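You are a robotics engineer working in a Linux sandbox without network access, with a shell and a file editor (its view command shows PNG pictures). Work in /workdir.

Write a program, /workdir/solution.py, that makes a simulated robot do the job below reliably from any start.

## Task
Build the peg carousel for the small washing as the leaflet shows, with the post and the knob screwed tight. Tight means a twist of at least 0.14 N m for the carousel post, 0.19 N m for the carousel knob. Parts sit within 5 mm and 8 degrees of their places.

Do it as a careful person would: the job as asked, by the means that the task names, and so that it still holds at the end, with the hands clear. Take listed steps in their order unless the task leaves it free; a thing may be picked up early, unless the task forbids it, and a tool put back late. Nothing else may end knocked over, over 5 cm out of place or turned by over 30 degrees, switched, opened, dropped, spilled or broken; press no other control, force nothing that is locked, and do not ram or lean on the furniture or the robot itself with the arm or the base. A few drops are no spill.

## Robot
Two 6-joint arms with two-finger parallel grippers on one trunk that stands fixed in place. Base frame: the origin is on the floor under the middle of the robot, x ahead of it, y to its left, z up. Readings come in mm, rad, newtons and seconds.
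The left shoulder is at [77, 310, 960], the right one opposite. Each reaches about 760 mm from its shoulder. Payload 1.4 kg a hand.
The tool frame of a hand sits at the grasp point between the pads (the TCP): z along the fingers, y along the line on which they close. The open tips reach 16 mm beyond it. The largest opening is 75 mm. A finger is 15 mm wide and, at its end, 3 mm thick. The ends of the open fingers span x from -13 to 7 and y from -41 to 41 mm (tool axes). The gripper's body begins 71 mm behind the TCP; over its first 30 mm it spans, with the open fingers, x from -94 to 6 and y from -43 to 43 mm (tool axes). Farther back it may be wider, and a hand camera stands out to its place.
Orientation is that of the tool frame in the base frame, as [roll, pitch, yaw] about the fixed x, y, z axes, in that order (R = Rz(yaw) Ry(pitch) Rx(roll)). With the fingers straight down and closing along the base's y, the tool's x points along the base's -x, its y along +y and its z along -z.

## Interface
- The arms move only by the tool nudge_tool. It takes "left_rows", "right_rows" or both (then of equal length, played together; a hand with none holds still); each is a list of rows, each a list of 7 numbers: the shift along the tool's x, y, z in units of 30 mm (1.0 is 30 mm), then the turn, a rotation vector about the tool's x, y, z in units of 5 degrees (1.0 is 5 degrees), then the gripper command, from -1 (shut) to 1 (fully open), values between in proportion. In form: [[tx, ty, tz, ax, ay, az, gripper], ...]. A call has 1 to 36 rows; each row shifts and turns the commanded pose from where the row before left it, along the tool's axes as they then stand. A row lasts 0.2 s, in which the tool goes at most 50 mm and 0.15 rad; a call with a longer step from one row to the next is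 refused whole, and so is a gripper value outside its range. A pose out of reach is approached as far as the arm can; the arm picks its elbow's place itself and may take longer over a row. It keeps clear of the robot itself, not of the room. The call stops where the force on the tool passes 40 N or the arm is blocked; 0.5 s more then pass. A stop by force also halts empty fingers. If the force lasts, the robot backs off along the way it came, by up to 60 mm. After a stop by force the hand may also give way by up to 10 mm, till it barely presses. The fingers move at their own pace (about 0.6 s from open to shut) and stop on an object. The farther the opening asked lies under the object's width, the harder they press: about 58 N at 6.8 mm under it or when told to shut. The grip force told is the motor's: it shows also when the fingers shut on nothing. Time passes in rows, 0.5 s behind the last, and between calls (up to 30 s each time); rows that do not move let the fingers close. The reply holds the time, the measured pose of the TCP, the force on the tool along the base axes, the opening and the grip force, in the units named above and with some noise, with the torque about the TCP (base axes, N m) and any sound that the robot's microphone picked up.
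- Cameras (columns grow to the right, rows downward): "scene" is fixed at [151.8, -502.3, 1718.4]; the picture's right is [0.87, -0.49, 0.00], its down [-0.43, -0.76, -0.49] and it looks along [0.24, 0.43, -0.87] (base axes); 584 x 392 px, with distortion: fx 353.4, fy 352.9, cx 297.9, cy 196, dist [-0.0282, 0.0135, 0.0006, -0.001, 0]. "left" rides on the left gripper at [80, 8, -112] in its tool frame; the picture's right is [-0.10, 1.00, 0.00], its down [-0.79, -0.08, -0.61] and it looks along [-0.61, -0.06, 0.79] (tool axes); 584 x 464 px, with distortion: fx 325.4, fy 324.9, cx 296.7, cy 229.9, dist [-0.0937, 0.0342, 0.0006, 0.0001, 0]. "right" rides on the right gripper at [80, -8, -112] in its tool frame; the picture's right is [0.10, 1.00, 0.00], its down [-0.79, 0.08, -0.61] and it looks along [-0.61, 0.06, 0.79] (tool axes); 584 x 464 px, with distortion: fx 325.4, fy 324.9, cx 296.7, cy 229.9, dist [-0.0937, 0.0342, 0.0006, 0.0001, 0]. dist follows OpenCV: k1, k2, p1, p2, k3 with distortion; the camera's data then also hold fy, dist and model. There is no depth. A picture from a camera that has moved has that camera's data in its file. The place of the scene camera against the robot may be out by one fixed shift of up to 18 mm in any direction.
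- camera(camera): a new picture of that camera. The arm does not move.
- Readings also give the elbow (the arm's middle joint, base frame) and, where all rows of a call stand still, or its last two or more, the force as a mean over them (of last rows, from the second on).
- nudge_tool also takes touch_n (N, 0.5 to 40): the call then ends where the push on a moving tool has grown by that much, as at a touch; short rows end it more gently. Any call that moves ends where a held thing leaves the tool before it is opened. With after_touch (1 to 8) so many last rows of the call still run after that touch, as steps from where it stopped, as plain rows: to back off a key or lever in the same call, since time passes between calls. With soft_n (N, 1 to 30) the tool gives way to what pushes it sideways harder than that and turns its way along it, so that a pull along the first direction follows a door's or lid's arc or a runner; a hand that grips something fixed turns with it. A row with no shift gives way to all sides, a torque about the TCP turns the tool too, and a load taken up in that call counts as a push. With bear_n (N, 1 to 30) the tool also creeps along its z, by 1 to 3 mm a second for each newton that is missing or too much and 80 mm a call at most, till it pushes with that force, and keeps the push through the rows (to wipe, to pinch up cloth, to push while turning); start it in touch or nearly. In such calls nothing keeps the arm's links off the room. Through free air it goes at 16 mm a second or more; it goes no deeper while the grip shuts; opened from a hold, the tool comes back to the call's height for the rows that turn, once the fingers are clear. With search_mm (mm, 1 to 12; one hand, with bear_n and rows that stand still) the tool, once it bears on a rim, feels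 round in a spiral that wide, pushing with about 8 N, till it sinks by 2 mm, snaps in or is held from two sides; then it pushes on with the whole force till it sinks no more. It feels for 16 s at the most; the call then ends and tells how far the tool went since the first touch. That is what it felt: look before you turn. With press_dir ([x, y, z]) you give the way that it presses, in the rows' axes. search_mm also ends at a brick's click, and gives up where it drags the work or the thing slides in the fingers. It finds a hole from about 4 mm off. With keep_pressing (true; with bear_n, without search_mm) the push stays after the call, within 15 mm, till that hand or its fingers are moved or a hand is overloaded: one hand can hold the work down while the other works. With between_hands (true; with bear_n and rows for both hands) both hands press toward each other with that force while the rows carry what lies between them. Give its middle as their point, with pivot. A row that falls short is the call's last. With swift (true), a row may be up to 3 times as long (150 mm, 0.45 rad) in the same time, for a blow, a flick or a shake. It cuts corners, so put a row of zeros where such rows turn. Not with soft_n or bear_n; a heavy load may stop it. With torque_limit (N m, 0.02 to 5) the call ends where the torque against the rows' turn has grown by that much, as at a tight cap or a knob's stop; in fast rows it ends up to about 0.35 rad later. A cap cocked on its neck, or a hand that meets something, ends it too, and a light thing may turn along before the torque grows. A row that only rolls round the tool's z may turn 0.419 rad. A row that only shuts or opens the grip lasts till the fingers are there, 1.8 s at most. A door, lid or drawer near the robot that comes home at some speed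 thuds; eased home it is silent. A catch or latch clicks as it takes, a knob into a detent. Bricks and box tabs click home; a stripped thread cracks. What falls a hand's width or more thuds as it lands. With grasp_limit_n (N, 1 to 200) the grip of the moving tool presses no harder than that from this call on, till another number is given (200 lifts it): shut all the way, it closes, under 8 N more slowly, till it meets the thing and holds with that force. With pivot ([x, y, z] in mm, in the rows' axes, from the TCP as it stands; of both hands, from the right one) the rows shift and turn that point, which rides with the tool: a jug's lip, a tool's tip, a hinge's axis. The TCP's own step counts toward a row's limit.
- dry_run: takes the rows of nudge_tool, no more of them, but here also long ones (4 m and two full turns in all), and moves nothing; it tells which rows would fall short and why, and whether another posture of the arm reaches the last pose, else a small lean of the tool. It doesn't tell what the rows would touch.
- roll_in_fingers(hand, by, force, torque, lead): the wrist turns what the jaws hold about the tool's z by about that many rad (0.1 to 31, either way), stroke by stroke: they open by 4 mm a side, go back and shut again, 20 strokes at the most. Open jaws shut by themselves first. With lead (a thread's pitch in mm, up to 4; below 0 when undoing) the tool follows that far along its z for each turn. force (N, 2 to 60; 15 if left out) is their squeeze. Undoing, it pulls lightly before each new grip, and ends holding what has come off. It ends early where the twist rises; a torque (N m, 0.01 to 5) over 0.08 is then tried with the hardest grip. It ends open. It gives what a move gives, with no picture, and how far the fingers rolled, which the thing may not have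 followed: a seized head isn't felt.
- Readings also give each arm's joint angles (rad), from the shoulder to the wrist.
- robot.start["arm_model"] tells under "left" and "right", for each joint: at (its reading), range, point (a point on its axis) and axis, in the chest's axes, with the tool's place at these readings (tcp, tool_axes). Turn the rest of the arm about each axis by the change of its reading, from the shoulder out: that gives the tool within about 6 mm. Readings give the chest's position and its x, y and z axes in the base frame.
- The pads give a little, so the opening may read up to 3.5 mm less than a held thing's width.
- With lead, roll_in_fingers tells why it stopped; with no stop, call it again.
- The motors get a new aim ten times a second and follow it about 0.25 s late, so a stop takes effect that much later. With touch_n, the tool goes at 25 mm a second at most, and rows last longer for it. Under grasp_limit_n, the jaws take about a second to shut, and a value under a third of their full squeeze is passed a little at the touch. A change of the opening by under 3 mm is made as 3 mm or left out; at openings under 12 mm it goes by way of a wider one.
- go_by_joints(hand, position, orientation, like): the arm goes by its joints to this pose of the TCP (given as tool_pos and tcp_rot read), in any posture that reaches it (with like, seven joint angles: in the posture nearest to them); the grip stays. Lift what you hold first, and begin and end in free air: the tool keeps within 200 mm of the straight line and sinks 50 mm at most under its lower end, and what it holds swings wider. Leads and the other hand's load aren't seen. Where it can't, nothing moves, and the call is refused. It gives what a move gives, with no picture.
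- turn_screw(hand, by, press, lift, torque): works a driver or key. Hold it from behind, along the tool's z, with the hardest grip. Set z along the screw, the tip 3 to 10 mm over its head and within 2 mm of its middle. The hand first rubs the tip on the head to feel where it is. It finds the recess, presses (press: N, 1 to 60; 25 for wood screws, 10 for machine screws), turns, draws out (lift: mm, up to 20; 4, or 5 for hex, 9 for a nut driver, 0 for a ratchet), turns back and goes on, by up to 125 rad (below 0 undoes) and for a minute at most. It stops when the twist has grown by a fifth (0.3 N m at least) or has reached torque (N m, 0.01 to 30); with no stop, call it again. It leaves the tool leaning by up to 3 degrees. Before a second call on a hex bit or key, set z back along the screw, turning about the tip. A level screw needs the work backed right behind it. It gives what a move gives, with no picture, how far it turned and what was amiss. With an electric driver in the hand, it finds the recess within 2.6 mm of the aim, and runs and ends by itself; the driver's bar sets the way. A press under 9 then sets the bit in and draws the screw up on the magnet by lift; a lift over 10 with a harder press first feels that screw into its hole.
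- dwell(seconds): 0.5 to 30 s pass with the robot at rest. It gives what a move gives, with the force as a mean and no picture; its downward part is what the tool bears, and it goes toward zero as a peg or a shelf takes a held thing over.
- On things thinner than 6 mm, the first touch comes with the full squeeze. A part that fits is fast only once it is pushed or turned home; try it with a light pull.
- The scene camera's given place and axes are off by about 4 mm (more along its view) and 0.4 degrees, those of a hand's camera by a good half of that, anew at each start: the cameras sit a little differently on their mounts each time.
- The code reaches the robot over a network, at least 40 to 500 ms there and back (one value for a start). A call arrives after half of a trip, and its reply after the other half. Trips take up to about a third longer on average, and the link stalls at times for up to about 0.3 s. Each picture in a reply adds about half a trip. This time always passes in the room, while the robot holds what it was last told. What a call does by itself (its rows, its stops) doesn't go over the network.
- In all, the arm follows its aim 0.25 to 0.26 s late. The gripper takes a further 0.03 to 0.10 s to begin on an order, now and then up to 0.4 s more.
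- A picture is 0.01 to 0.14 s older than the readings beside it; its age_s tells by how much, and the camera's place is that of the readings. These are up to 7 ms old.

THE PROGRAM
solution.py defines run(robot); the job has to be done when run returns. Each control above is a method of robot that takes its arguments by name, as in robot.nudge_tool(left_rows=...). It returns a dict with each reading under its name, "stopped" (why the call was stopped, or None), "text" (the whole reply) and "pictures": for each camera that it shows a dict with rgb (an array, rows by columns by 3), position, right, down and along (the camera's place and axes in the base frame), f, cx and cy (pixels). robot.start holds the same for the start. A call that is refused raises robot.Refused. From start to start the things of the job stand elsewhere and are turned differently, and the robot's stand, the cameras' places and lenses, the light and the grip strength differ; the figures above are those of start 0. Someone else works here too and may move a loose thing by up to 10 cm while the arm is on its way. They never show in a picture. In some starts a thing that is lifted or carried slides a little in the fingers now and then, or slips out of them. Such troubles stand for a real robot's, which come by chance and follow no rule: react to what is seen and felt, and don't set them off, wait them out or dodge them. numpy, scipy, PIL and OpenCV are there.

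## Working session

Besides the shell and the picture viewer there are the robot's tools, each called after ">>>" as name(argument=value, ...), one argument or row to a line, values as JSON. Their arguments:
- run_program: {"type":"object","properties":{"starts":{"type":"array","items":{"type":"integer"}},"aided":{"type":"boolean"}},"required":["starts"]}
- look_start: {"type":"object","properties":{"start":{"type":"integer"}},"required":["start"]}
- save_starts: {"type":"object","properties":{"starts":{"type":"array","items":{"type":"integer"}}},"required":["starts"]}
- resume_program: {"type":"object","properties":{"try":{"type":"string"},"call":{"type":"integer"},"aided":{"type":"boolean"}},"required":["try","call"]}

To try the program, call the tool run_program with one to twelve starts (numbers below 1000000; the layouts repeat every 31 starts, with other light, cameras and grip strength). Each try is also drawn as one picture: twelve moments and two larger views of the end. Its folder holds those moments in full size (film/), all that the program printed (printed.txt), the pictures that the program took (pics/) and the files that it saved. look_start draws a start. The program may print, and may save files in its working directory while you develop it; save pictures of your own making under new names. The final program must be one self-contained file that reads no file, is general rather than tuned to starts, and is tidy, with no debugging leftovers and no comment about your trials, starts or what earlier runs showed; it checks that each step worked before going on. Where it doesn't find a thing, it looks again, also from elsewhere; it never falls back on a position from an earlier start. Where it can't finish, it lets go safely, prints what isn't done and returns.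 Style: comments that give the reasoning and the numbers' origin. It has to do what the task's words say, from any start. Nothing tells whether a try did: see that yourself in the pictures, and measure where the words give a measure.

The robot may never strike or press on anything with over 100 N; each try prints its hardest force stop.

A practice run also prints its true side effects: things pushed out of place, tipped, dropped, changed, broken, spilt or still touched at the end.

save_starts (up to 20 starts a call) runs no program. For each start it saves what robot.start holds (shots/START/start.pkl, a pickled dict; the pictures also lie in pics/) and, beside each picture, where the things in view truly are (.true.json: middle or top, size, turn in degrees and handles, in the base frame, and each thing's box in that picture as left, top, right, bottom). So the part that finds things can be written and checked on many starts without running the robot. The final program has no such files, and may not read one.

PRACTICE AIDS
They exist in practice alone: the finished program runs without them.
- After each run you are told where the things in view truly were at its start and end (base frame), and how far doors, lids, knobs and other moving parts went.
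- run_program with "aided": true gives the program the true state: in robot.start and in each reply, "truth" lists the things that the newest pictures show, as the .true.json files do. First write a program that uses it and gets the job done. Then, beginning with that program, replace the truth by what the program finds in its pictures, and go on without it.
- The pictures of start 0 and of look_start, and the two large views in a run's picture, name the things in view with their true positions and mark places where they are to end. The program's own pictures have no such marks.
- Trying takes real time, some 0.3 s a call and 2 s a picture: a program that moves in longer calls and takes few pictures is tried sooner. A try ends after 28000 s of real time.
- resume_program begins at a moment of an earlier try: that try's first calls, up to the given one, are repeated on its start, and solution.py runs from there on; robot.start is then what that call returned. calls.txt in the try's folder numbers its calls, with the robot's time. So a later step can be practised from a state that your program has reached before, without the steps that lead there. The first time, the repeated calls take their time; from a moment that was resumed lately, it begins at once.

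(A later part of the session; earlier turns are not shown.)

```bash
cd /workdir; cat dev/src/a_geometry.py dev/src/b_shapes.py
```

```text
"""Builds the peg carousel in the leaflet's order: dish, post, hub, arms, clamp disc, knob, pegs.

The fits leave 0.5 to 0.8 mm a side, while the hands lie some millimetres and degrees from where
they are read. So the edges of the parts' known shapes are fitted to every picture of the hand
cameras, and one Kalman filter holds the places of all parts together with the errors of both arms.
Lengths are in mm; angles are in degrees where a name or a comment doesn't say rad.
"""
import itertools

import cv2
import numpy as np
from scipy.spatial import ConvexHull
from scipy.spatial.transform import Rotation


class Trouble(Exception):
    """A step did not work out."""


# ------------------------------------------------------------------------------------- poses

UP = np.array([0.0, 0.0, 1.0])
DEG = np.pi / 180


def rot(v):
    return cv2.Rodrigues(np.array(v, float))[0]


def rotvec(R):
    return Rotation.from_matrix(R).as_rotvec()


def pose(R=np.eye(3), p=(0, 0, 0)):
    T = np.eye(4)
    T[:3, :3], T[:3, 3] = R, p
    return T


def at(x=0, y=0, z=0, yaw=0):
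    return pose(rot(UP * yaw * DEG), (x, y, z))


def turn(x=0, y=0, z=0):
    return pose(rot(np.array([x, y, z]) * DEG))


def inv(T):
    return pose(T[:3, :3].T, -T[:3, :3].T @ T[:3, 3])


def apply(T, points):
    return np.asarray(points, float) @ T[:3, :3].T + T[:3, 3]


def moved(T, shift):
    return pose(T[:3, :3], T[:3, 3] + shift)


def raised(T, height):
    return moved(T, UP * height)


def from_step(d):
    """The pose of a step: three mm and a rotation vector in rad."""
    return pose(rot(d[3:]), d[:3])


def to_step(T):
    return np.r_[T[:3, 3], rotvec(T[:3, :3])]


def skew(v):
    return np.array([[0, -v[2], v[1]], [v[2], 0, -v[0]], [-v[1], v[0], 0]])


def adjoint(T):
    """Turns a small step in the frame T into the same step in the frame around it."""
    A = np.zeros((6, 6))
    A[:3, :3] = A[3:, 3:] = T[:3, :3]
    A[:3, 3:] = skew(T[:3, 3]) @ T[:3, :3]
    return A


def spread(mm, degrees):
    """The covariance of a step, from its standard deviations along and about the three axes."""
    return np.diag(np.r_[np.ones(3) * mm, np.ones(3) * DEG * degrees] ** 2)


def wrap(angle, period=360):
    return (angle + period / 2) % period - period / 2


def bearing(v):
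    return np.arctan2(v[1], v[0]) / DEG


def yaw_of(T):
    return bearing(T[:3, 0])


def tilt_of(T):
    return np.arccos(np.clip(T[2, 2], -1, 1)) / DEG


def apart(A, B):
    """The level distance of two poses."""
    return float(np.hypot(*(A[:2, 3] - B[:2, 3])))


def upright(T):
    return at(*T[:3, 3], yaw_of(T))


def pointing(heading, pitch=0, lean=0):
    """A tool that points down with its camera looking along heading, pitched ahead and leant aside."""
    return turn(z=heading) @ turn(y=-pitch) @ turn(x=lean) @ pose(np.diag([-1.0, 1, -1]))


def between(A, B, mm=30, degrees=6):
    """The poses on the straight way from A to B, without A."""
    shift, spin = B[:3, 3] - A[:3, 3], rotvec(A[:3, :3].T @ B[:3, :3])
    n = int(max(1, np.ceil(np.linalg.norm(shift) / mm), np.ceil(np.linalg.norm(spin) / DEG / degrees)))
    return [pose(A[:3, :3] @ rot(spin * i / n), A[:3, 3] + shift * i / n) for i in range(1, n + 1)]


# -------------------------------------------------------------------------------- kinematics
# The lengths and ranges are those of robot.start["arm_model"], the same for both arms. The joints
# are counted here as heading, shoulder, elbow, wrist pitch, wrist yaw and roll, in rad.

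BASES = {"left": np.array([60.0, 300, 960]), "right": np.array([60.0, -300, 960])}
SHOULDER_OUT, UPPER_ARM, FOREARM, WRIST_LINK, ELBOW_ZERO = 20.0, 264.0, 252.24, 74.0, 0.2401
WRIST_TO_TCP = np.array([44.0, 0, 166.3])
JOINT_LOW = np.array([-2.5, -1.535, 0.42, -1.535, -1.535, -2.059])  # 0.42: 2 mm short of full stretch
JOINT_HIGH = np.array([2.5, 2.059, 3.05, 1.535, 1.535, 2.059])


def joints_for(side, T):
    """The joint angles for a tool pose; the elbow comes out straight where it is out of reach."""
    R = T[:3, :3]
    wrist = T[:3, 3] - R @ WRIST_TO_TCP - BASES[side]
    heading = np.arctan2(wrist[1], wrist[0])
    c, s = np.cos(heading), np.sin(heading)
    out, left = np.array([c, s, 0]), np.array([-s, c, 0])
    link = np.arctan2(R[:, 2] @ out, R[2, 2]) % (2 * np.pi)
    r = wrist @ out - SHOULDER_OUT - WRIST_LINK * np.sin(link)
    z = wrist[2] - WRIST_LINK * np.cos(link)
    bend = np.arccos(max(-1, min(1, (r * r + z * z - UPPER_ARM ** 2 - FOREARM ** 2) / (2 * UPPER_ARM * FOREARM))))
    shoulder = np.arctan2(r, z) - np.arctan2(FOREARM * np.sin(bend), UPPER_ARM + FOREARM * np.cos(bend))
    yaw_axis = np.cos(link) * out - np.sin(link) * UP
    return np.array([heading, shoulder, bend + ELBOW_ZERO, link - shoulder - bend - ELBOW_ZERO,
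                     np.arcsin(max(-1, min(1, R[:, 2] @ left))), np.arctan2(R[:, 1] @ yaw_axis, R[:, 0] @ yaw_axis)])


def chain(side, q):
    """The tool pose, a point on each joint's axis and the axes."""
    c, s = np.cos(q[0]), np.sin(q[0])
    out, left = np.array([c, s, 0]), np.array([-s, c, 0])
    link = q[1] + q[2] + q[3]

    def along(angle):
        return np.sin(angle) * out + np.cos(angle) * UP

    shoulder = BASES[side] + SHOULDER_OUT * out
    elbow = shoulder + UPPER_ARM * along(q[1])
    pitch = elbow + FOREARM * along(q[1] + q[2] - ELBOW_ZERO)
    wrist = pitch + WRIST_LINK * along(link)
    yaw_axis = along(link + np.pi / 2)
    z = np.cos(q[4]) * along(link) + np.sin(q[4]) * left
    y = np.cos(q[4]) * left - np.sin(q[4]) * along(link)
    c, s = np.cos(q[5]), np.sin(q[5])
    R = np.array([c * yaw_axis - s * y, c * y + s * yaw_axis, z]).T
    return (pose(R, wrist + R @ WRIST_TO_TCP), np.array([BASES[side], shoulder, elbow, pitch, wrist, wrist]),
            np.array([UP, left, left, left, -yaw_axis, -z]))


def joint_room(q):
    """How far (rad) the joint nearest to its end is from it; below 0 the pose can't be reached."""
    return float(min((q - JOINT_LOW).min(), (JOINT_HIGH - q).min()))


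def weight_torques(T, points, axes):
    """The joints' torques (N m) from rough link masses (kg); the filter scales them to the sag."""
    centres = np.array([(points[1] + points[2]) / 2, (points[2] + points[3]) / 2, (points[3] + points[4]) / 2,
                        points[4], apply(T, (-35, 0, -85))])
    carried = np.triu(np.ones((6, 6)))[:, 1:] * [1.2, 1.0, 0.45, 0.35, 0.7]
    lever = carried @ centres - carried.sum(1)[:, None] * points
    return 9.81e-3 * (lever[:, 0] * axes[:, 1] - lever[:, 1] * axes[:, 0])


# ------------------------------------------------------------------------------------ shapes

class Shape:
    """A rigid body of boxes and turned profiles, with the edges that a camera sees of it."""

    def __init__(self, colour=None, spacing=2.5):
        self.colour, self.spacing = colour, spacing
        self.points, self.tangents = np.zeros((0, 3)), np.zeros((0, 3))
        self.corners = np.zeros((0, 3))  # they enclose the body
        self.core = np.zeros((0, 3))  # points within it, which show its colour from any side
        self.boxes, self.hulls, self.cones = [], [], np.zeros((0, 4))

    def line(self, a, b, T=np.eye(4)):
        a, b = apply(T, [a, b])
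        length = np.linalg.norm(b - a)
        n = max(2, round(length / self.spacing))
        end = min(1.2 / length, 0.3)  # corners are blurred, so the samples keep away from them
        t = end + (1 - 2 * end) * (np.arange(n) + 0.5) / n
        self.points = np.r_[self.points, a + t[:, None] * (b - a)]
        self.tangents = np.r_[self.tangents, np.tile((b - a) / length, (n, 1))]
        return self

    def rect(self, x0, x1, width, z, T=np.eye(4), sides=range(4)):
        c = [(x0, -width / 2, z), (x1, -width / 2, z), (x1, width / 2, z), (x0, width / 2, z)]
        for i in sides:
            self.line(c[i], c[(i + 1) % 4], T)
        return self

    def uprights(self, xs, width, z0, z1, T=np.eye(4)):
        for x, y in itertools.product(xs, (-width / 2, width / 2)):
            self.line((x, y, z0), (x, y, z1), T)
        return self

    def hull(self, corners, margin=0.0):
        planes = np.unique(ConvexHull(corners).equations.round(6), axis=0)
        self.hulls.append(np.c_[planes[:, :3], margin - planes[:, 3]])
        corners = np.array(corners, float)
        self.corners = np.r_[self.corners, corners + 2 * margin * np.sign(corners - corners.mean(0))]
        return self

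    def box(self, x0, x1, y0, y1, z0, z1, T=np.eye(4)):
        half = np.array([x1 - x0, y1 - y0, z1 - z0]) / 2
        self.boxes.append((inv(T @ at(x0 + half[0], y0 + half[1], z0 + half[2])), half))
        normals = np.r_[np.eye(3), -np.eye(3)] @ T[:3, :3].T
        self.hulls.append(np.c_[normals, np.array([x1, y1, z1, -x0, -y0, -z0]) + normals @ T[:3, 3]])
        self.corners = np.r_[self.corners, apply(T, list(itertools.product((x0, x1), (y0, y1), (z0, z1))))]
        return self

    def socket(self, T, length, width, wall, z0, z1, lower_edges=True):
        """Four walls round a hole of that length and width."""
        a, b = length / 2, width / 2
        for s in (-1, 1):
            self.box(*sorted((s * a, s * (a + wall))), -b - wall, b + wall, z0, z1, T)
            self.box(-a, a, *sorted((s * b, s * (b + wall))), z0, z1, T)
        self.rect(-a, a, width, z1, T)
        for z in (z1, z0) if lower_edges else (z1,):
            self.rect(-a - wall, a + wall, width + 2 * wall, z, T)
        return self.uprights((-a - wall, a + wall), width + 2 * wall, z0, z1, T)

    def turned(self, profile, faint=()):
        """A body of revolution from (radius, height) corners; faint ones give no edge."""
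        for i, (r, z) in enumerate(profile):
            if r > 0 and i not in faint:
                a = np.linspace(0, 2 * np.pi, max(8, round(2 * np.pi * r / self.spacing)), endpoint=False)
                self.points = np.r_[self.points, np.c_[r * np.cos(a), r * np.sin(a), z + 0 * a]]
                self.tangents = np.r_[self.tangents, np.c_[-np.sin(a), np.cos(a), 0 * a]]
            a = np.arange(8) * np.pi / 4
            self.corners = np.r_[self.corners, np.c_[1.09 * r * np.cos(a), 1.09 * r * np.sin(a), z + 0 * a]]
        self.cones = np.r_[self.cones, np.c_[profile[:-1], profile[1:]]]
        return self

    def cored(self, *segments):
        """Adds core points along lines, or round circles given as (radius, height)."""
        for s in segments:
            if np.ndim(s) == 1:
                a = np.linspace(0, 2 * np.pi, 24, endpoint=False)
                self.core = np.r_[self.core, np.c_[s[0] * np.cos(a), s[0] * np.sin(a), s[1] + 0 * a]]
            else:
                self.core = np.r_[self.core, np.linspace(s[0], s[1], 2 + int(np.linalg.norm(np.subtract(*s)) / 4))]
        return self

    def edges(self, eye):
        """Points and tangents of all edges, with the outline of round sides as seen from eye."""
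        points, tangents = [self.points], [self.tangents]
        distance, direction = max(np.hypot(eye[0], eye[1]), 1e-6), np.arctan2(eye[1], eye[0])
        for r0, z0, r1, z1 in self.cones[self.cones[:, 3] - self.cones[:, 1] > 2.5]:
            k = (r1 - r0) / (z1 - z0)
            c = (r0 + k * (eye[2] - z0)) / distance
            if abs(c) < 1:
                n = max(2, round((z1 - z0) / self.spacing))
                z = z0 + (z1 - z0) * (np.arange(n) + 0.5) / n
                r = r0 + k * (z - z0)
                for a in direction + np.array([-1, 1]) * np.arccos(c):
                    points.append(np.c_[r * np.cos(a), r * np.sin(a), z])
                    tangents.append(np.tile(np.array([k * np.cos(a), k * np.sin(a), 1]) / np.hypot(k, 1), (n, 1)))
        return np.concatenate(points), np.concatenate(tangents)

    def hides(self, eye, points, slack=0.6):
        """Which points the body hides from eye; a point within slack of its surface stays seen."""
        ray = points - eye
        length = np.linalg.norm(ray, axis=1)
        ray, end = ray / length[:, None], length - slack
        hidden = np.zeros(len(points), bool)
        with np.errstate(all="ignore"):
            for planes in self.hulls:
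                rate = ray @ planes[:, :3].T
                t = (planes[:, 3] - 0.03 - planes[:, :3] @ eye) / rate
                entry, leave = np.where(rate < 0, t, 0).max(1), np.where(rate >= 0, t, 1e9).min(1)
                hidden |= (entry < leave) & (entry < end)
            for r0, z0, r1, z1 in self.cones:
                if z0 == z1:
                    t = (z0 - eye[2]) / ray[:, 2]
                    r = np.hypot(eye[0] + t * ray[:, 0], eye[1] + t * ray[:, 1])
                    hidden |= (t > 0) & (t < end) & (r > min(r0, r1)) & (r < max(r0, r1))
                    continue
                k = (r1 - r0) / (z1 - z0)
                r = r0 + k * (eye[2] - z0)
                a = ray[:, 0] ** 2 + ray[:, 1] ** 2 - (k * ray[:, 2]) ** 2
                b = ray[:, :2] @ eye[:2] - r * k * ray[:, 2]
                root = np.sqrt(b * b - a * (eye[0] ** 2 + eye[1] ** 2 - r * r))
                for t in ((-b - root) / a, (-b + root) / a):
                    z = eye[2] + t * ray[:, 2]
                    hidden |= (t > 0) & (t < end) & (z > min(z0, z1)) & (z < max(z0, z1))
        return hidden

    def distance(self, points):
        """How far each point is from the body; 0 within it."""
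        d = np.full(len(points), 1e9)
        for T, half in self.boxes:
            d = np.minimum(d, np.linalg.norm(np.maximum(np.abs(apply(T, points)) - half, 0), axis=1))
        if len(self.cones):
            p = np.c_[np.hypot(points[:, 0], points[:, 1]), points[:, 2]][:, None] - self.cones[:, :2]
            side = self.cones[:, 2:] - self.cones[:, :2]
            t = np.clip((p * side).sum(2) / (side * side).sum(1), 0, 1)
            with np.errstate(all="ignore"):
                s = p[..., 1] / side[:, 1]
                inside = ((s >= 0) & (s < 1) & (s * side[:, 0] > p[..., 0])).sum(1) % 2 == 1
            d = np.minimum(d, np.where(inside, 0, np.linalg.norm(p - t[..., None] * side, axis=2).min(1)))
        return d


# The kit's measures, taken from close pictures of its parts. Each part's origin is under its middle.
TABLE_Z, TRAY_Z = 755.0, 761.0
SOCKETS = [at(yaw=60 * k) @ at(31) for k in range(6)]  # on the hub
TENON_X, EYE_X = -55.5, 52.8  # along an arm
PEG_HOLDERS = [at(x, y) for y in (-124.2, -62.2, -0.2) for x in (-95, -33)]  # from their tray's middle
POST_HOLDER = at(85, 116)
ARM_RESTS = [at(6, y) for y in range(-134, 87, 44)]


def make_shapes():
    foot = Shape(None, 3.5).turned(
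        [(0, 0), (75, 0), (75, 16), (71, 20), (8.5, 20), (8.5, 23.7), (3.1, 23.7), (3.1, 32), (0, 32)], faint=(1,))
    dish = Shape("teal", 3.5).turned([(10, 0), (56, 0), (66, 22), (62.9, 22), (53.9, 3.9), (10, 3.9), (10, 0)], (6,))
    post = Shape("white").turned([(0, 0), (11, 0), (11, 150), (7, 150), (7, 199), (5, 202), (3, 202), (3, 210), (0, 210)],
                                 faint=(5, 6, 7))
    hub = Shape("white").turned([(7.5, 0), (44, 0), (44, 4), (12, 4), (12, 47.8), (7.5, 47.8), (7.5, 0)], (0, 3, 6))
    for T in SOCKETS:
        hub.socket(T, 16.1, 11.1, 2.65, 4, 25.9, lower_edges=False)
    arm = Shape("teal").box(-63, -48.5, -4.85, 4.85, 0, 34).box(-63, 42.5, -4.85, 4.85, 22.6, 34)
    arm.socket(at(EYE_X), 14.6, 11.6, 2.95, 20.4, 34).rect(-63, 42.5, 9.7, 34, sides=(0, 2, 3))
    arm.rect(-48.5, 42.5, 9.7, 22.6, sides=(0, 2)).rect(-63, -48.5, 9.7, 0)
    arm.uprights([-63], 9.7, 0, 34).uprights([-48.5], 9.7, 0, 22.6)
    disc = Shape("white").turned([(12.7, 0), (41, 0), (41, 3), (18, 3), (18, 13.8), (12.7, 13.8), (12.7, 0)], (6,))
    knob = Shape("teal", 2).turned([(0, 0), (17, 0), (17, 17), (12.1, 21.7), (0, 21.7)])
    peg = Shape("yellow", 2).turned([(0, 50), (10.5, 50), (10.5, 61), (8, 64), (0, 64)], faint=(2,))
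    peg.box(-6.5, 6.5, -4.9, 4.9, 0, 50).uprights((-6.5, 6.5), 9.8, 0, 32).rect(-6.5, 6.5, 9.8, 0)
    peg_tray, arm_tray = Shape(None, 3), Shape(None, 3)
    for tray in (peg_tray, arm_tray):
        for s in (-1, 1):
            tray.box(*sorted((s * 127, s * 134)), -169, 169, -6, 10).box(-134, 134, *sorted((s * 162, s * 169)), -6, 10)
        tray.box(-134, 134, -169, 169, -6, -1)
    for T in PEG_HOLDERS:
        peg_tray.socket(T, 15.2, 11.8, 2.7, 0, 23.8)
    peg_tray.socket(POST_HOLDER, 24.1, 24.1, 2.55, 0, 40)
    for T in ARM_RESTS:
        T = T @ at(EYE_X)
        arm_tray.box(-10, 10, -9.8, 9.8, 0, 20.4, T).rect(-10, 10, 19.6, 20.4, T).uprights((-10, 10), 19.6, 0, 20, T)
    return {"foot": foot, "dish": dish.cored((30, 2), (48, 2)), "post": post.cored([(0, 0, 10), (0, 0, 195)]),
            "hub": hub.cored((10, 44), (18, 2)), "arm": arm.cored([(-55, 0, 28), (40, 0, 28)], [(-55, 0, 5), (-55, 0, 20)]),
            "disc": disc.cored((30, 2)), "knob": knob.cored((8, 13)), "peg": peg.cored((4, 57), [(0, 0, 4), (0, 0, 20)]),
            "peg tray": peg_tray, "arm tray": arm_tray}


SHAPES = make_shapes()

# A finger's cross-sections as the cameras show them: z, x from, x to and thickness, in tool axes.
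FINGER = [(16, -7, 6, 3.5), (0, -20, 6.5, 6), (-12, -32, 7, 7.8), (-30, -55, 7.6, 14), (-47, -100, 8.2, 20.5),
          (-64, -102, 10, 26)]


def hand_outline(opening):
    """The gripper, a little enlarged, as that which hides things from its own camera."""
    hand = Shape().box(-100, 13, -opening / 2 - 31, opening / 2 + 31, -135, -60)
    for s, (a, b) in itertools.product((-1, 1), zip(FINGER, FINGER[1:])):
        hand.hull([(x, s * (opening / 2 + y), z) for z, x0, x1, thick in (a, b) for x in (x0, x1) for y in (0, thick)], 1.2)
    return hand


def finger_edges(opening):
    """The fingers' straight edges; where they show tells how the camera sits on the hand."""
    fingers = Shape(None, 2.2)
    for s in (-1, 1):
        for a, b in (((6, 3.5, 14), (6.3, 7.3, -9)), ((7.1, 9.05, -17), (8.1, 20.4, -47)), ((6, 0, 15.7), (6, 3, 15.7)),
                     ((-9.7, 0.4, 12), (-29.9, 1.5, -8)), ((5.4, 0.4, 12), (8.3, 1.5, -40))):
            fingers.line(*[(x, s * (opening / 2 + y), z) for x, y, z in (a, b)])
    return fingers


def hand_balls(opening):
    """Balls (x, y, z, radius) that cover the fingers, the gripper's body and the camera on its stalk."""
    balls = []
    table = np.array(FINGER)[::-1]
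    for z in (16, 12, 8, 4, 0, -5, -10, -16, -23, -30, -38, -47, -56, -64):
        x0, x1, thick = (np.interp(z, table[:, 0], table[:, k]) for k in (1, 2, 3))
        for x, y, s in itertools.product(np.linspace(x0, x1, 2 + int((x1 - x0) / (6 - z / 7))), (0, thick), (-1, 1)):
            balls.append((x, s * (opening / 2 + y), z, 0))
    balls += [(x, y, z, 12) for x in range(-84, 1, 21) for y in (-33, -11, 11, 33) for z in (-72, -90)]
    balls += [(-44, 0, z, 33) for z in (-105, -135, -165)] + [(x, 0, -114, 11) for x in (-5, 10, 25, 40, 55)]
    return np.array(balls + [(84, 0, -117, 25)])


def link_balls(points, axes):
    """Balls that cover the forearm and the wrist with its yaw motor, in the base frame."""
    forearm = [(*p, 45) for p in np.linspace(points[2], points[3], 6)]
    return np.array(forearm + [(*(points[4] + axes[4] * out), 36) for out in (45, 72)])
```

```bash
cd /workdir; cat dev/src/c_picture.py dev/src/d_world.py
```

```text
# ---------------------------------------------------------------------------------- pictures

class Picture:
    """A picture with its lens model and the measures of edges and colours that the fits need."""
    BINS, PAD = 12, 64

    def __init__(self, data):
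        self.rgb = data["rgb"]
        self.focal, self.centre = np.array([data["f"], data["fy"]]), np.array([data["cx"], data["cy"]])
        self.dist = np.array(data["dist"], float)
        u, _, v = np.linalg.svd(np.array([data["right"], data["down"], data["along"]], float).T)
        self.given = pose(u @ v, data["position"])
        self.pose = self.given
        self.smooth = cv2.GaussianBlur(self.rgb.astype(np.float32), (0, 0), 0.6)
        self.maps = {}

    def pixels(self, X):
        """Where points of the camera's frame show."""
        n = X[..., :2] / np.maximum(X[..., 2:], 1e-3)
        x, y = n[..., 0], n[..., 1]
        r = np.minimum(x * x + y * y, 3)
        k1, k2, p1, p2 = self.dist[:4]
        g = 1 + k1 * r + k2 * r * r
        return self.centre + self.focal * np.stack(
            [x * g + 2 * p1 * x * y + p2 * (r + 2 * x * x), y * g + p1 * (r + 2 * y * y) + 2 * p2 * x * y], -1)

    def project(self, points):
        return self.pixels(apply(inv(self.pose), points))

    def on_level(self, pixels, z):
        """Where the rays through these pixels meet the height z."""
        K = np.array([[self.focal[0], 0, self.centre[0]], [0, self.focal[1], self.centre[1]], [0, 0, 1]])
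        n = cv2.undistortPoints(np.array(pixels, float).reshape(-1, 1, 2), K, self.dist).reshape(-1, 2)
        rays = np.c_[n, np.ones(len(n))] @ self.pose[:3, :3].T
        return self.pose[:3, 3] + rays * ((z - self.pose[2, 3]) / np.minimum(rays[:, 2], -1e-3))[:, None]

    def shows(self, u, margin=4):
        return ((u > margin) & (u < np.array(self.rgb.shape[1::-1]) - 1 - margin)).all(-1)

    @staticmethod
    def sample(image, u):
        u = np.clip(u, -10, 2000).astype(np.float32)
        if u.ndim == 2:
            return Picture.sample(image, u[:, None])[:, 0]
        return cv2.remap(image, u[..., 0], u[..., 1], cv2.INTER_LINEAR, borderMode=cv2.BORDER_REPLICATE)

    def edge_pixels(self, X, tangents):
        """For edge points: the pixel, the normal there, and the pixels that 1 mm of the edge takes up."""
        u = self.pixels(X)
        t = (self.pixels(X + 0.1 * tangents) - u) * 10
        length = np.maximum(np.linalg.norm(t, axis=-1), 1e-9)
        return u, np.stack([-t[..., 1], t[..., 0]], -1) / length[..., None], length

    def pixel_rates(self, X):
        """How the pixels of points move for each mm along the camera's axes."""
        u = self.pixels(X)
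        return np.stack([self.pixels(X + 0.01 * e) - u for e in np.eye(3)], -1) * 100

    def find_edges(self, u, normals, reach):
        """The offset along its normal of the likeliest edge near each pixel, and its contrast."""
        k = int(2 * reach) + 3
        d = np.arange(-k, k + 1) * 0.5
        grid, along = u[:, None] + d[None, :, None] * normals[:, None], normals[:, None, ::-1] * [1, -1]
        colour = sum(self.sample(self.smooth, grid + s * along) for s in (-1, 0, 1)) / 3
        g, d = np.linalg.norm(colour[:, 2:] - colour[:, :-2], axis=2), d[1:-1]
        peak = (g[:, 1:-1] >= g[:, :-2]) & (g[:, 1:-1] > g[:, 2:])
        merit = peak * np.minimum(g[:, 1:-1], 25) * np.exp(-0.5 * (d[1:-1] / (0.6 * reach)) ** 2)
        i, j = np.arange(len(u)), merit.argmax(1) + 1
        a, b, c = g[i, j - 1], g[i, j], g[i, j + 1]
        return d[j] + 0.25 * np.clip((a - c) / np.minimum(a - 2 * b + c, -1e-6), -1, 1), b * (merit.max(1) > 0)

    def edge_maps(self):
        """For each of 12 directions, how much each pixel (padded) looks like an edge with that normal."""
        if "edges" not in self.maps:
            image = cv2.GaussianBlur(self.smooth, (0, 0), 0.9)
            gx, gy = cv2.Sobel(image, -1, 1, 0) / 8, cv2.Sobel(image, -1, 0, 1) / 8
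            xx, yy, xy = (gx * gx).sum(2), (gy * gy).sum(2), (gx * gy).sum(2)
            g, angle = np.sqrt(xx + yy), 0.5 * np.arctan2(2 * xy, xx - yy)
            maps = [g / (g + 6) * np.square(np.square(np.square(np.cos(angle - np.float32(np.pi * k / self.BINS)))))
                    for k in range(self.BINS)]
            self.maps["edges"] = np.stack([np.pad(m, self.PAD) for m in maps])
        return self.maps["edges"]

    def bins(self, normals):
        return np.round(np.arctan2(normals[..., 1], normals[..., 0]) / np.pi * self.BINS).astype(int) % self.BINS

    def shift_scores(self, u, normals, reach):
        """How well these edge pixels match the picture for each shift of up to reach pixels."""
        maps, scores = self.edge_maps(), np.zeros((2 * reach + 1,) * 2, np.float32)
        near = self.shows(u, reach + 1 - self.PAD)
        for k, (x, y) in zip(self.bins(normals[near]), np.round(u[near]).astype(int) + self.PAD):
            scores += maps[k, y - reach:y + reach + 1, x - reach:x + reach + 1]
        return scores / len(u)

    def colour_map(self, colour):
        """0 to 1 for each pixel. The bounds part teal and yellow from the brown wood and the grey trays."""
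        if colour not in self.maps:
            r, g, b = cv2.split(self.smooth + 4)
            if colour == "teal":
                level = np.minimum((g - r) / g - 0.10, (b - r) / g - 0.04) * 12
            elif colour == "yellow":
                level = np.minimum((g - b) / g - 0.33, g / r - 0.66) * 12
            else:
                level = np.minimum(np.minimum(b, g) / r - 0.6, r / g - 0.85) * 12 * (g > 70)
            self.maps[colour] = np.clip(level, 0, 1)
        return self.maps[colour]


def unhidden(X, bodies):
    """The indices of the points X (camera frame) that none of the bodies (shape, pose there) hides."""
    keep = np.arange(len(X))
    for shape, T in bodies:
        corners = apply(T, shape.corners)
        if not len(keep) or not len(corners) or corners[:, 2].max() < 0:
            continue
        near = np.arange(len(keep))
        if corners[:, 2].min() > 5:
            box, x = corners[:, :2] / corners[:, 2:], X[keep, :2] / X[keep, 2:]
            near = np.flatnonzero((x > box.min(0)).all(1) & (x < box.max(0)).all(1))
        if len(near):
            back = inv(T)
            keep = np.delete(keep, near[shape.hides(back[:3, 3], apply(back, X[keep[near]]))])
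    return keep


def seen_edges(picture, shape, T, others):
    """The edge points and tangents (in its own frame) that show of a shape at T in the camera's frame."""
    points, tangents = shape.edges(inv(T)[:3, 3])
    X = apply(T, points)
    u, _, length = picture.edge_pixels(X, tangents @ T[:3, :3].T)
    keep = np.flatnonzero((X[:, 2] > 20) & picture.shows(u) & (length * X[:, 2] > 0.25 * picture.focal[0]))
    keep = keep[unhidden(X[keep], [(shape, T)] + others)]
    return points[keep], tangents[keep]


def colour_share(picture, shape, T, others):
    """The share of a shape's unhidden core that shows its colour; 1 where that can't be told."""
    X = apply(T, shape.core)
    X = X[(X[:, 2] > 20) & picture.shows(picture.pixels(X))]
    X = X[unhidden(X, others)]
    return float(picture.sample(picture.colour_map(shape.colour), picture.pixels(X)).mean()) if len(X) > 3 else 1.0


class Fit:
    """The pose of a shape against the camera that best joins its edges with a guess and its covariance.

    step is the change from the guess, in the shape's axes. info and pull are the edges' own normal
    equations for that step, and quality is the share of the edges that were found where they belong.
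    """
    EDGE_SIGMA = 0.7  # px; an edge point scatters by 0.3 px, but neighbours err alike

    def __init__(self, picture, shape, guess, cov, others):
        self.picture, self.shape, self.guess, self.others = picture, shape, guess, others
        self.root = np.linalg.cholesky(cov + spread(1e-3, 1e-3))
        self.step, self.quality, self.colour = np.zeros(6), 0.0, 0.0
        self.points, self.tangents = seen_edges(picture, shape, guess, others)
        self.count = len(self.points)
        if self.count < 12:
            return
        trials = [self.refine(step, reaches) for step, reaches in self.starts()]
        self.step = max(trials, key=lambda t: t[0] - 0.002 * np.sum(np.linalg.solve(self.root, t[1]) ** 2))[1]
        self.points, self.tangents = seen_edges(picture, shape, self.pose(), others)
        self.count = len(self.points)
        if self.count >= 12:
            self.quality, self.step, self.info, self.pull = self.refine(self.step, (2, 1.5))
            self.colour = colour_share(picture, shape, self.pose(), others)

    def pose(self, step=None):
        return self.guess @ from_step(self.step if step is None else step)

    def rates(self, T, points):
        """How the pixels of points move with a step of the shape: n by 2 by 6."""
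        J = self.picture.pixel_rates(apply(T, points)) @ T[:3, :3]
        return np.concatenate([J, np.cross(points[:, None], J)], 2)

    def starts(self):
        """Steps to refine from: a search over shifts in the picture and over the largest other motions."""
        every = slice(None, None, 1 + len(self.points) // 150)
        points, tangents = self.points[every], self.tangents[every]
        G = self.rates(self.guess, points) @ self.root
        shift = G.mean(0)
        rest = (G - shift).reshape(-1, 6)
        sizes, modes = np.linalg.eigh(rest.T @ rest / len(points))
        sizes = np.sqrt(np.maximum(sizes, 0))
        shift_cov = shift @ shift.T + 0.25 * np.eye(2)
        reach = int(min(3.5 * np.sqrt(np.linalg.eigvalsh(shift_cov)[1]) + 1, 45))
        if reach < 4 and sizes[-1] < 0.8:
            return [(np.zeros(6), (3, 2))]
        grids = [np.linspace(-2, 2, 1 + 2 * min(int(size * 0.8), most)) if size > 1.25 else [0]
                 for size, most in zip(sizes[:-4:-1], (4, 2, 1))]
        offsets = np.stack(np.meshgrid(*[np.arange(-reach, reach + 1)] * 2), -1)
        found = []
        for weights in itertools.product(*grids):
            z = modes[:, :-4:-1] @ weights
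            z -= shift.T @ np.linalg.solve(shift_cov, shift @ z)
            T = self.pose(self.root @ z)
            u, normals, _ = self.picture.edge_pixels(apply(T, points), tangents @ T[:3, :3].T)
            scores = self.picture.shift_scores(u, normals, reach)
            scores -= 0.003 * (((offsets @ np.linalg.inv(shift_cov)) * offsets).sum(-1) + z @ z)
            best = np.unravel_index(scores.argmax(), scores.shape)
            found.append((scores[best], self.root @ (z + shift.T @ np.linalg.solve(shift_cov, offsets[best]))))
        found.sort(key=lambda f: -f[0])
        return [(step, (4, 3, 3, 2, 2) if sizes[-1] > 1 else (3, 2, 2)) for _, step in found[:3]]

    def refine(self, step, reaches):
        for reach in reaches:
            T = self.pose(step)
            u, normals, length = self.picture.edge_pixels(apply(T, self.points), self.tangents @ T[:3, :3].T)
            offset, contrast = self.picture.find_edges(u, normals, reach)
            J = np.einsum("nk,nkj->nj", normals, self.rates(T, self.points))
            J[:, :3] = J[:, :3] @ rot(step[3:]).T
            room = np.minimum(length * self.shape.spacing / 3, 1)  # samples closer than 3 px tell the same
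            trust = room * np.clip((contrast - 2) / 14, 0, 1) * self.picture.shows(u) / self.EDGE_SIGMA ** 2
            target, miss = offset + J @ step, offset
            for _ in range(3):
                weight = trust / (1 + (3 * miss / reach) ** 2) ** 2
                info, pull = J.T @ (J * weight[:, None]), J.T @ (weight * target)
                step = self.root @ np.linalg.solve(np.eye(6) + self.root.T @ info @ self.root, self.root.T @ pull)
                miss = target - J @ step
        quality = np.sum(room * np.clip((contrast - 2) / 6, 0, 1) * np.exp(-miss ** 2)) / room.sum()
        return float(quality), step, info, pull


# -------------------------------------------------------------------------------- the filter

class Thing:
    """A part or a tray. T is its pose in the base frame, or in the tool frame of the hand that holds it."""

    def __init__(self, kind, T, index):
        self.kind, self.shape, self.T, self.index = kind, SHAPES[kind], T, index
        self.holder = None
        self.fitted = False  # it is on the carousel
        self.sight = None  # what the newest picture showed of it: True, False (it isn't there) or None


class World:
    """An error-state Kalman filter over the poses of all things and the errors of both arms.

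    An arm's errors are: an offset of each joint, a shift of its base, the sag of each joint under the
    arm's weight, the seat of its camera, and some play in each joint that fades as the arm moves on.
    """
    OFFSET, SHIFT, SAG, SEAT, PLAY = (slice(*s) for s in ((0, 6), (6, 9), (9, 15), (15, 21), (21, 27)))
    PLAY_SIGMA = np.array([0.1, 0.1, 0.12, 0.15, 0.2, 0.25]) * DEG
    # The task gives 2 to 6 degrees at the hand (mostly from the wrist), and 2 mm and 0.25 degrees for a camera.
    PRIOR = np.r_[np.array([0.7, 1, 1.3, 3, 2.5, 2.5]) * DEG, [9] * 3, 1e-5, 0.003, 0.003, 0.01, 0.01, 0.01,
                  [2.2] * 3, [0.25 * DEG] * 3, PLAY_SIGMA]

    def __init__(self, mounts, joints):
        self.mounts, self.joints = mounts, dict(joints)
        self.index = {side: np.arange(27) + 27 * k for k, side in enumerate(BASES)}
        self.errors = {side: np.zeros(27) for side in BASES}
        self.cov = np.diag(np.tile(self.PRIOR, 2) ** 2)
        self.things = []

    # The arms

    def fading(self, side, q):
        return np.exp(-np.abs(q - self.joints[side]).sum() / 0.8)

    def bent(self, side, q, torques):
        e = self.errors[side]
        return e[self.OFFSET] + e[self.SAG] * torques + e[self.PLAY] * self.fading(side, q)

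    def true_chain(self, side, q):
        """chain() as the arm truly stands when its joints read q."""
        T, points, axes = chain(side, q + self.bent(side, q, weight_torques(*chain(side, q))))
        shift = self.errors[side][self.SHIFT]
        return moved(T, shift), points + shift, axes

    def tool(self, side):
        return self.true_chain(side, self.joints[side])[0]

    def joints_for(self, side, T):
        """What the joints have to read for the tool to be truly at T."""
        true = joints_for(side, moved(T, -self.errors[side][self.SHIFT]))
        torques = weight_torques(*chain(side, true))
        return true - self.bent(side, true - self.bent(side, true, torques), torques)

    def follow(self, side, q):
        """Takes a new reading of the joints."""
        keep, play = self.fading(side, q), self.index[side][self.PLAY]
        self.errors[side][self.PLAY] *= keep
        self.cov[play] *= keep
        self.cov[:, play] *= keep
        self.cov[play, play] += (1 - keep ** 2) * self.PLAY_SIGMA ** 2
        self.joints[side] = q

    def tool_rates(self, side):
        """The step of the tool, in its own axes, for a change of the state."""
        q = self.joints[side]
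        T, points, axes = self.true_chain(side, q)
        back = T[:3, :3].T
        J = np.r_[back @ np.cross(axes, T[:3, 3] - points).T, back @ axes.T]
        rates = np.zeros((6, len(self.cov)))
        rates[:, self.index[side]] = np.c_[J, np.r_[back, np.zeros((3, 3))], J * weight_torques(*chain(side, q)),
                                           np.zeros((6, 6)), J]
        return rates

    def mount(self, side):
        return self.mounts[side] @ from_step(self.errors[side][self.SEAT])

    # The things

    def all(self, kind, **state):
        return [t for t in self.things if t.kind == kind and all(getattr(t, k) == v for k, v in state.items())]

    def one(self, kind):
        return next(iter(self.all(kind)), None)

    def place(self, thing):
        return self.tool(thing.holder) @ thing.T if thing.holder else thing.T

    def unit(self, index):
        return np.eye(len(self.cov))[index]

    def place_rates(self, thing):
        rates = self.unit(thing.index)
        return rates + adjoint(inv(thing.T)) @ self.tool_rates(thing.holder) if thing.holder else rates

    def redefine(self, thing, T, rates, noise, holder=None):
        """Gives a thing a new pose whose error is rates times the state's error, plus noise."""
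        row = rates @ self.cov
        own = row @ rates.T + noise
        self.cov[thing.index], self.cov[:, thing.index] = row, row.T
        self.cov[np.ix_(thing.index, thing.index)] = own
        thing.T, thing.holder = T, holder

    def add(self, kind, T, noise):
        thing = Thing(kind, T, np.arange(6) + len(self.cov))
        self.cov = np.pad(self.cov, (0, 6))
        self.things.append(thing)
        self.reset(thing, T, noise)
        return thing

    def reset(self, thing, T, noise):
        self.redefine(thing, T, np.zeros((6, len(self.cov))), noise)

    def seat(self, thing, parent, T, noise):
        """The thing now lies at T in its parent's frame."""
        self.redefine(thing, self.place(parent) @ T, adjoint(inv(T)) @ self.place_rates(parent), noise)

    def take(self, thing, side, noise):
        T = inv(self.tool(side)) @ self.place(thing)
        self.redefine(thing, T, self.place_rates(thing) - adjoint(inv(T)) @ self.tool_rates(side), noise, side)

    def leave(self, thing, noise):
        self.redefine(thing, self.place(thing), self.place_rates(thing), noise)

    def loosen(self, things, noise, frame=None, motion=np.eye(4)):
        """The things have moved as one body, by a motion with that noise, both in the given frame."""
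        frame = things[0].T if frame is None else frame
        rates = np.zeros((len(self.cov), 6))
        for thing in things:
            thing.T = frame @ motion @ inv(frame) @ thing.T
            rates[thing.index] = adjoint(inv(thing.T) @ frame)
        self.cov += rates @ noise @ rates.T

    def update(self, rates, info, pull):
        """Takes in a measurement of rates times the state, given by its normal equations."""
        across = self.cov @ rates.T
        gain = across @ np.linalg.inv(np.eye(len(info)) + info @ rates @ across)
        change = gain @ pull
        self.cov -= gain @ info @ across.T
        self.cov = (self.cov + self.cov.T) / 2
        for side in BASES:
            self.errors[side] += change[self.index[side]]
        for thing in self.things:
            thing.T = thing.T @ from_step(change[thing.index])

    def measure(self, rates, values, sigmas):
        info = np.diag(1 / np.square(np.ones(len(rates)) * sigmas))
        self.update(np.array(rates), info, info @ values)

    # Pictures

    def in_camera(self, side, thing):
        """A thing's pose in a hand camera's frame and its rates; the tool frame itself for no thing."""
        mount = self.mount(side)
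        if thing is None:
            T, rates = inv(mount), np.zeros((6, len(self.cov)))
        elif thing.holder == side:
            T, rates = inv(mount) @ thing.T, self.unit(thing.index)
        else:
            T = inv(self.tool(side) @ mount) @ self.place(thing)
            rates = self.place_rates(thing) - adjoint(inv(mount @ T)) @ self.tool_rates(side)
        return T, rates - adjoint(inv(T)) @ self.unit(self.index[side][self.SEAT])

    def bodies(self, side, openings, but=None):
        """All that may hide something from a hand's camera, with the poses in that camera's frame."""
        back = inv(self.tool(side) @ self.mount(side))
        return ([(cached(hand_outline, round(openings[s])), back @ self.tool(s)) for s in BASES]
                + [(t.shape, back @ self.place(t)) for t in self.things if t is not but])

    def fit(self, picture, side, thing, others, extra=0, shape=None):
        T, rates = self.in_camera(side, thing)
        fit = Fit(picture, shape or thing.shape, T, rates @ self.cov @ rates.T + extra, others)
        fit.state_rates = rates
        return fit

    def accept(self, fit):
        """Takes in a fit, but with no more weight than the shapes' own accuracy of about 0.15 mm deserves."""
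        centre = fit.points.mean(0)
        size = 2 * np.sqrt(((fit.points - centre) ** 2).sum(1).mean())
        ray = centre - inv(fit.guess)[:3, 3]
        floor = spread(0.08, 0.15 / size / DEG)
        floor[:3, :3] += np.outer(ray, ray) * (0.15 / size) ** 2
        A = adjoint(at(*centre))
        damping = np.linalg.inv(np.eye(6) + fit.info @ A @ floor @ A.T)
        self.update(fit.state_rates, damping @ fit.info, damping @ fit.pull)


CACHE = {}


def cached(function, *arguments):
    key = (function, arguments)
    if key not in CACHE:
        CACHE[key] = function(*arguments)
    return CACHE[key]
```

```bash
cd /workdir; cat solution.py dev/ex.py dev/kin.py dev/util.py dev/sheet.py dev/t1.py; ls runs/005_start22 runs/005_start22/film; cat runs/005_start22/calls.txt | head -30
```

```text
import sys; sys.path.insert(0,'/workdir/dev')
from ex import *
def run(robot):
    e=Ex(robot); t0=time.time()
    tr={}
    for t in robot.start['truth']: tr.setdefault(t['name'].split()[-1],[]).append(t)
    h='left'
    e.joints('right',[300,-330,1000],tool(0,0)); e.joints(h,[300,450,950],tool(0,0))
    for az,p,d in ((0,0,260),(0,15,175),(60,0,175),(-60,10,175),(0,35,190)): e.view(h,[400,225,785],az,p,d,tag='foot')
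    e.go(h,[330,400,900],tool(0,0))
    for X,az,p,d in (([366,463,795],0,0,260),([300,420,795],0,10,165),([300,510,795],0,25,175),([340,420,795],90,0,165),([340,510,795],90,20,175),([340,480,795],45,25,175)): e.view(h,X,az,p,d,tag='arms')
    e.go(h,[330,440,900],tool(0,0))
    e.view(h,[340,510,795],-80,15,175,tag='arms')
    e.go(h,[400,440,900],tool(0,0))
    for az,p,d in ((0,10,175),(45,25,175),(0,35,185)): e.view(h,[525,450,795],az,p,d,tag='knob')
    e.go(h,[330,400,950],tool(0,0))
    h='right'
    e.view(h,[380,-130,800],0,0,330,tag='tray')
    for az,p,d in ((0,0,190),(50,15,185),(-40,20,190),(0,30,200)): e.view(h,[284,-183,809],az,p,d,tag='hub')
    for az,p,d in ((0,0,175),(60,10,180),(20,30,185)): e.view(h,[300,-55,825],az,p,d,tag='pegs')
    e.go(h,[330,-130,900],tool(30,10))
    for az,p,d in ((60,0,200),(50,20,210)): e.view(h,[399,-185,780],az,p,d,tag='disc')
    e.go(h,[400,-80,920],tool(30,10))
    for az,p,d in ((30,10,230),(40,25,240)): e.view(h,[483,-78,783],az,p,d,tag='dish')
    e.go(h,[380,-150,950],tool(20,10))
    e.view(h,[502,-212,880],10,40,280,25,tag='post')
    e.go(h,[380,-200,1020],tool(10,30))
    e.view(h,[502,-212,962],10,30,175,20,tag='post')
    e.view(h,[502,-212,962],-20,40,175,20,tag='post')
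    e.go(h,[380,-150,1020],tool(10,20))
    e.go(h,[360,0,950],tool(0,0))
    for g in (1,0,-1):
        e.path(h,[e.cmd[h]]*4,g); e.pic(h,'grip%g'%g); print(e.r['right_opening'])
        e.go('left',[360,190,960],tool(-90,50)); e.pic('left','other')
    e.go(h,[360,0,950],tool(90,0),1);e.pic('left','other')
    e.save(); print(time.time()-t0)
import numpy as np, pickle, time
from kin import *
np.set_printoptions(precision=2,suppress=True,linewidth=170)
class Ex:
    def __init__(s,robot):
        s.rb=robot; s.r=robot.start; s.cmd={h:s.meas(h) for h in BASE}; s.g={'left':1.,'right':1.}; s.log=[]
    def meas(s,h): return pose(RR(s.r[h+'_tcp_rot']),s.r[h+'_tool_pos'])
    def q(s,h): return readq(h,s.r[h+'_joint angles'])
    def err(s,h):
        M=s.meas(h); C=s.cmd[h]
        return (M[:3,3]-C[:3,3]), np.degrees(rotvec(M[:3,:3]@C[:3,:3].T))
    def path(s,h,Ts,g=None,**kw):
        if g is not None: s.g[h]=g
        for k in range(0,len(Ts),36):
            rows=[]; C=s.cmd[h]
            for T in Ts[k:k+36]:
                D=inv(C)@T; rows.append([float(x) for x in (*D[:3,3]/30,*np.degrees(rotvec(D[:3,:3]))/5,s.g[h])]); C=T
            s.r=s.rb.nudge_tool(**{h+'_rows':rows},**kw); s.cmd[h]=C
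            if s.r['stopped']:
                print('STOP',s.r['stopped']); s.cmd[h]=s.meas(h); break
        return s.r
    def line(s,A,B,step=35,ang=0.12):
        rv=rotvec(A[:3,:3].T@B[:3,:3]); d=B[:3,3]-A[:3,3]
        n=int(max(1,np.ceil(np.linalg.norm(d)/step),np.ceil(np.linalg.norm(rv)/ang)))
        return [pose(A[:3,:3]@rot(rv*i/n),A[:3,3]+d*i/n) for i in range(1,n+1)]
    def go(s,h,p,R,g=None,step=35,**kw):
        T=pose(R,p); Ts=s.line(s.cmd[h],T,step)
        if not all(ok(h,t,0,514) for t in Ts): print('UNREACH',h,p,[ik(h,t) for t in Ts if not ok(h,t,0,514)][0]); return s.r
        return s.path(h,Ts,g,**kw)
    def joints(s,h,p,R):
        s.r=s.rb.go_by_joints(hand=h,position=[float(x) for x in p],orientation=[float(x) for x in Rot.from_matrix(R).as_euler('xyz')]); s.cmd[h]=pose(R,p); return s.r
    def pic(s,h,tag=''):
        r=s.rb.camera(camera=h); p=r['pictures'][h]
        s.log.append(dict(cam=h,tag=tag,pic=p,read={k:v for k,v in s.r.items() if k not in('pictures','text','truth')},cmd={k:v.copy() for k,v in s.cmd.items()},truth=r.get('truth'))); return p
    def show(s,h,t=''):
        e=s.err(h); print(t,'err',e[0],e[1],'dq',np.degrees(s.q(h)-ik(h,s.cmd[h])[0]),'F',s.r[h+'_contact_force'],s.r[h+'_ft_torque'],s.r['time_s'])
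    def save(s): pickle.dump(s.log,open('log.pkl','wb'))
    def view(s,h,X,az,pitch,dist=175,ang=18,side=0,tag='',lift=0):
        R=tool(az,pitch,side); a=np.radians(ang)
        t=np.array([80-dist*np.sin(a),0,-112+dist*np.cos(a)]); p=np.array(X,float)-R@t
        if not ok(h,pose(R,p)): print('no view',tag,p,ik(h,pose(R,p))); return
        s.go(h,p,R); s.path(h,[s.cmd[h]]); s.pic(h,tag)
import numpy as np
from scipy.spatial.transform import Rotation as Rot
UP=np.array([0,0,1.])
DOWN=np.diag([-1.,1,-1])
def rot(v): return Rot.from_rotvec(v).as_matrix()
def rotvec(R): return Rot.from_matrix(R).as_rotvec()
def RR(rpy): return Rot.from_euler('xyz',rpy).as_matrix()
def Rz(a): return rot([0,0,np.radians(a)])
def Ry(a): return rot([0,np.radians(a),0])
def Rx(a): return rot([np.radians(a),0,0])
def pose(R,p):
    T=np.eye(4); T[:3,:3]=R; T[:3,3]=p; return T
def inv(T): return pose(T[:3,:3].T,-T[:3,:3].T@T[:3,3])
def tool(az,pitch=0,side=0): return Rz(az)@Ry(-pitch)@Rx(side)@DOWN
BASE={'left':np.array([60,300,960.]),'right':np.array([60,-300,960.])}
L1,L2,L3,R0,OFF=264.,252.24,74.,20.,np.array([44,0,166.3])
def ik(h,T):
    "az, shoulder, elbow, wrist pitch, wrist yaw, roll (about tool -z), stretch"
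    R=T[:3,:3]; W=T[:3,3]-R@OFF-BASE[h]
    az=np.arctan2(W[1],W[0]); e=np.array([np.cos(az),np.sin(az),0]); n=np.cross(UP,e)
    z=R[:,2]; w=np.arctan2(z@e,z[2])%(2*np.pi); yaw=np.arcsin(np.clip(z@n,-1,1))
    r=W@e-R0-L3*np.sin(w); d=W[2]-L3*np.cos(w); D=np.hypot(r,d)
    c=np.clip((D*D-L1*L1-L2*L2)/(2*L1*L2),-1,1); b=np.arccos(c)
    q2=np.arctan2(r,d)-np.arctan2(L2*np.sin(b),L1+L2*c); q4=b+0.2401; q5=w-q2-q4
    x0=np.cos(w)*e-np.sin(w)*UP; y0=np.cross(z,x0)
    roll=-np.arctan2(R[:,0]@y0,R[:,0]@x0)
    return np.array([az,q2,q4,q5,yaw,roll]),D
def fk(h,q,frames=False):
    az,q2,q4,q5,yaw,roll=q
    e=np.array([np.cos(az),np.sin(az),0]); n=np.cross(UP,e)
    u=lambda a:np.sin(a)*e+np.cos(a)*UP
    P2=BASE[h]+R0*e; P4=P2+L1*u(q2); P5=P4+L2*u(q2+q4-0.2401); w=q2+q4+q5; W=P5+L3*u(w)
    z=np.cos(yaw)*u(w)+np.sin(yaw)*n; x0=np.cos(w)*e-np.sin(w)*UP; y0=np.cross(z,x0)
    x=np.cos(roll)*x0-np.sin(roll)*y0
    R=np.c_[x,np.cross(z,x),z]; T=pose(R,W+R@OFF)
    if frames: return T,np.array([BASE[h],P2,P4,P5,W,W]),np.array([UP,n,n,n,x0,-z])
    return T
def ok(h,T,m=0.03,Dmax=510):
    q,D=ik(h,T)
    return D<Dmax and abs(q[3])<1.536-m and abs(q[4])<1.536-m and abs(q[5])<2.059-m and q[2]<3.05-m and -1.53<q[1]<2.05
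def readq(h,a):
    s=-1 if h=='left' else 1
    return np.array([s*a[0],a[1],a[3],a[4],-s*(a[5]-np.pi/2),-s*a[6]])
import numpy as np, cv2, pickle, json
from scipy.spatial.transform import Rotation as Rot
def Kd(p): return np.array([[p['f'],0,p['cx']],[0,p['fy'],p['cy']],[0,0,1.]]), np.array(p['dist'],float)
def camR(p): 
    R=np.array([p['right'],p['down'],p['along']],float).T
    u,_,v=np.linalg.svd(R); return u@v
def rays(p,uv):
    K,d=Kd(p); n=cv2.undistortPoints(np.array(uv,float).reshape(-1,1,2),K,d).reshape(-1,2)
    return np.c_[n,np.ones(len(n))]@camR(p).T
def onz(p,uv,z):
    r=rays(p,uv); o=np.array(p['position'],float); return o+r*((z-o[2])/r[:,2])[:,None]
def proj(p,X):
    K,d=Kd(p); c=(np.array(X,float).reshape(-1,3)-np.array(p['position']))@camR(p)
    return cv2.projectPoints(c,np.zeros(3),np.zeros(3),K,d)[0].reshape(-1,2)
def shot(s): return pickle.load(open(f'/workdir/shots/{s}/start.pkl','rb'))
import sys,cv2,numpy as np
def sheet(ims,out,cols=3,scale=1.0,labels=None):
    ims=[cv2.resize(i,None,fx=scale,fy=scale,interpolation=cv2.INTER_CUBIC if scale>1 else cv2.INTER_AREA) for i in ims]
    h=max(i.shape[0] for i in ims); w=max(i.shape[1] for i in ims)
    rows=(len(ims)+cols-1)//cols
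    S=np.zeros((rows*h,cols*w,3),np.uint8)
    for k,i in enumerate(ims):
        i=i.copy()
        if labels: cv2.putText(i,str(labels[k]),(3,14),0,0.5,(0,255,255),1,cv2.LINE_AA)
        S[k//cols*h:k//cols*h+i.shape[0],k%cols*w:k%cols*w+i.shape[1]]=i
    cv2.imwrite(out,S)
if __name__=='__main__':
    out,cols,scale=sys.argv[1],int(sys.argv[2]),float(sys.argv[3])
    fs=sys.argv[4:]
    sheet([cv2.imread(f) for f in fs],out,cols,scale,[f.split('/')[-1] for f in fs])
import pickle,json,time
from prog import *
import kin
np.set_printoptions(precision=2,suppress=True,linewidth=170)
q=np.array([.3,.4,1.2,1.,.3,.7]); T,P,A=chain('left',q); print(joints_for('left',T),np.abs(kin.fk('left',q)-T).max())
for j in range(6):
    d=np.zeros(6); d[j]=1e-5; T2=chain('left',q+d)[0]; print(np.abs(rotvec(T2[:3,:3]@T[:3,:3].T)/1e-5-A[j]).max().round(4),np.abs((T2-T)[:3,3]/1e-5-np.cross(A[j],T[:3,3]-P[j])).max().round(2),end='|')
print(weight_torques(T,P,A))
runs/005_start22:
calls.txt
film
film.png
log.pkl
pics
printed.txt
solution.py

runs/005_start22/film:
00_0s.png
01_11s.png
02_22s.png
03_34s.png
04_45s.png
05_57s.png
06_68s.png
07_79s.png
08_90s.png
09_102s.png
10_114s.png
11_124s.png
1 1.3 s go_by_joints
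2 2.3 s go_by_joints
3 4.5 s nudge_tool
4 5.4 s nudge_tool
5 5.5 s camera
6 6.8 s nudge_tool
7 7.7 s nudge_tool
8 7.8 s camera
9 10.3 s nudge_tool
10 11.2 s nudge_tool
11 11.3 s camera
12 15.7 s nudge_tool
13 16.5 s nudge_tool
14 16.6 s camera
15 19.4 s nudge_tool
16 20.2 s nudge_tool
17 20.4 s camera
18 22.3 s nudge_tool
19 23.6 s nudge_tool
20 24.5 s nudge_tool
21 24.6 s camera
22 26.1 s nudge_tool
23 27.0 s nudge_tool
24 27.1 s camera
25 28.4 s nudge_tool
26 29.3 s nudge_tool
27 29.4 s camera
28 33.0 s nudge_tool
29 33.8 s nudge_tool
30 33.9 s camera
```

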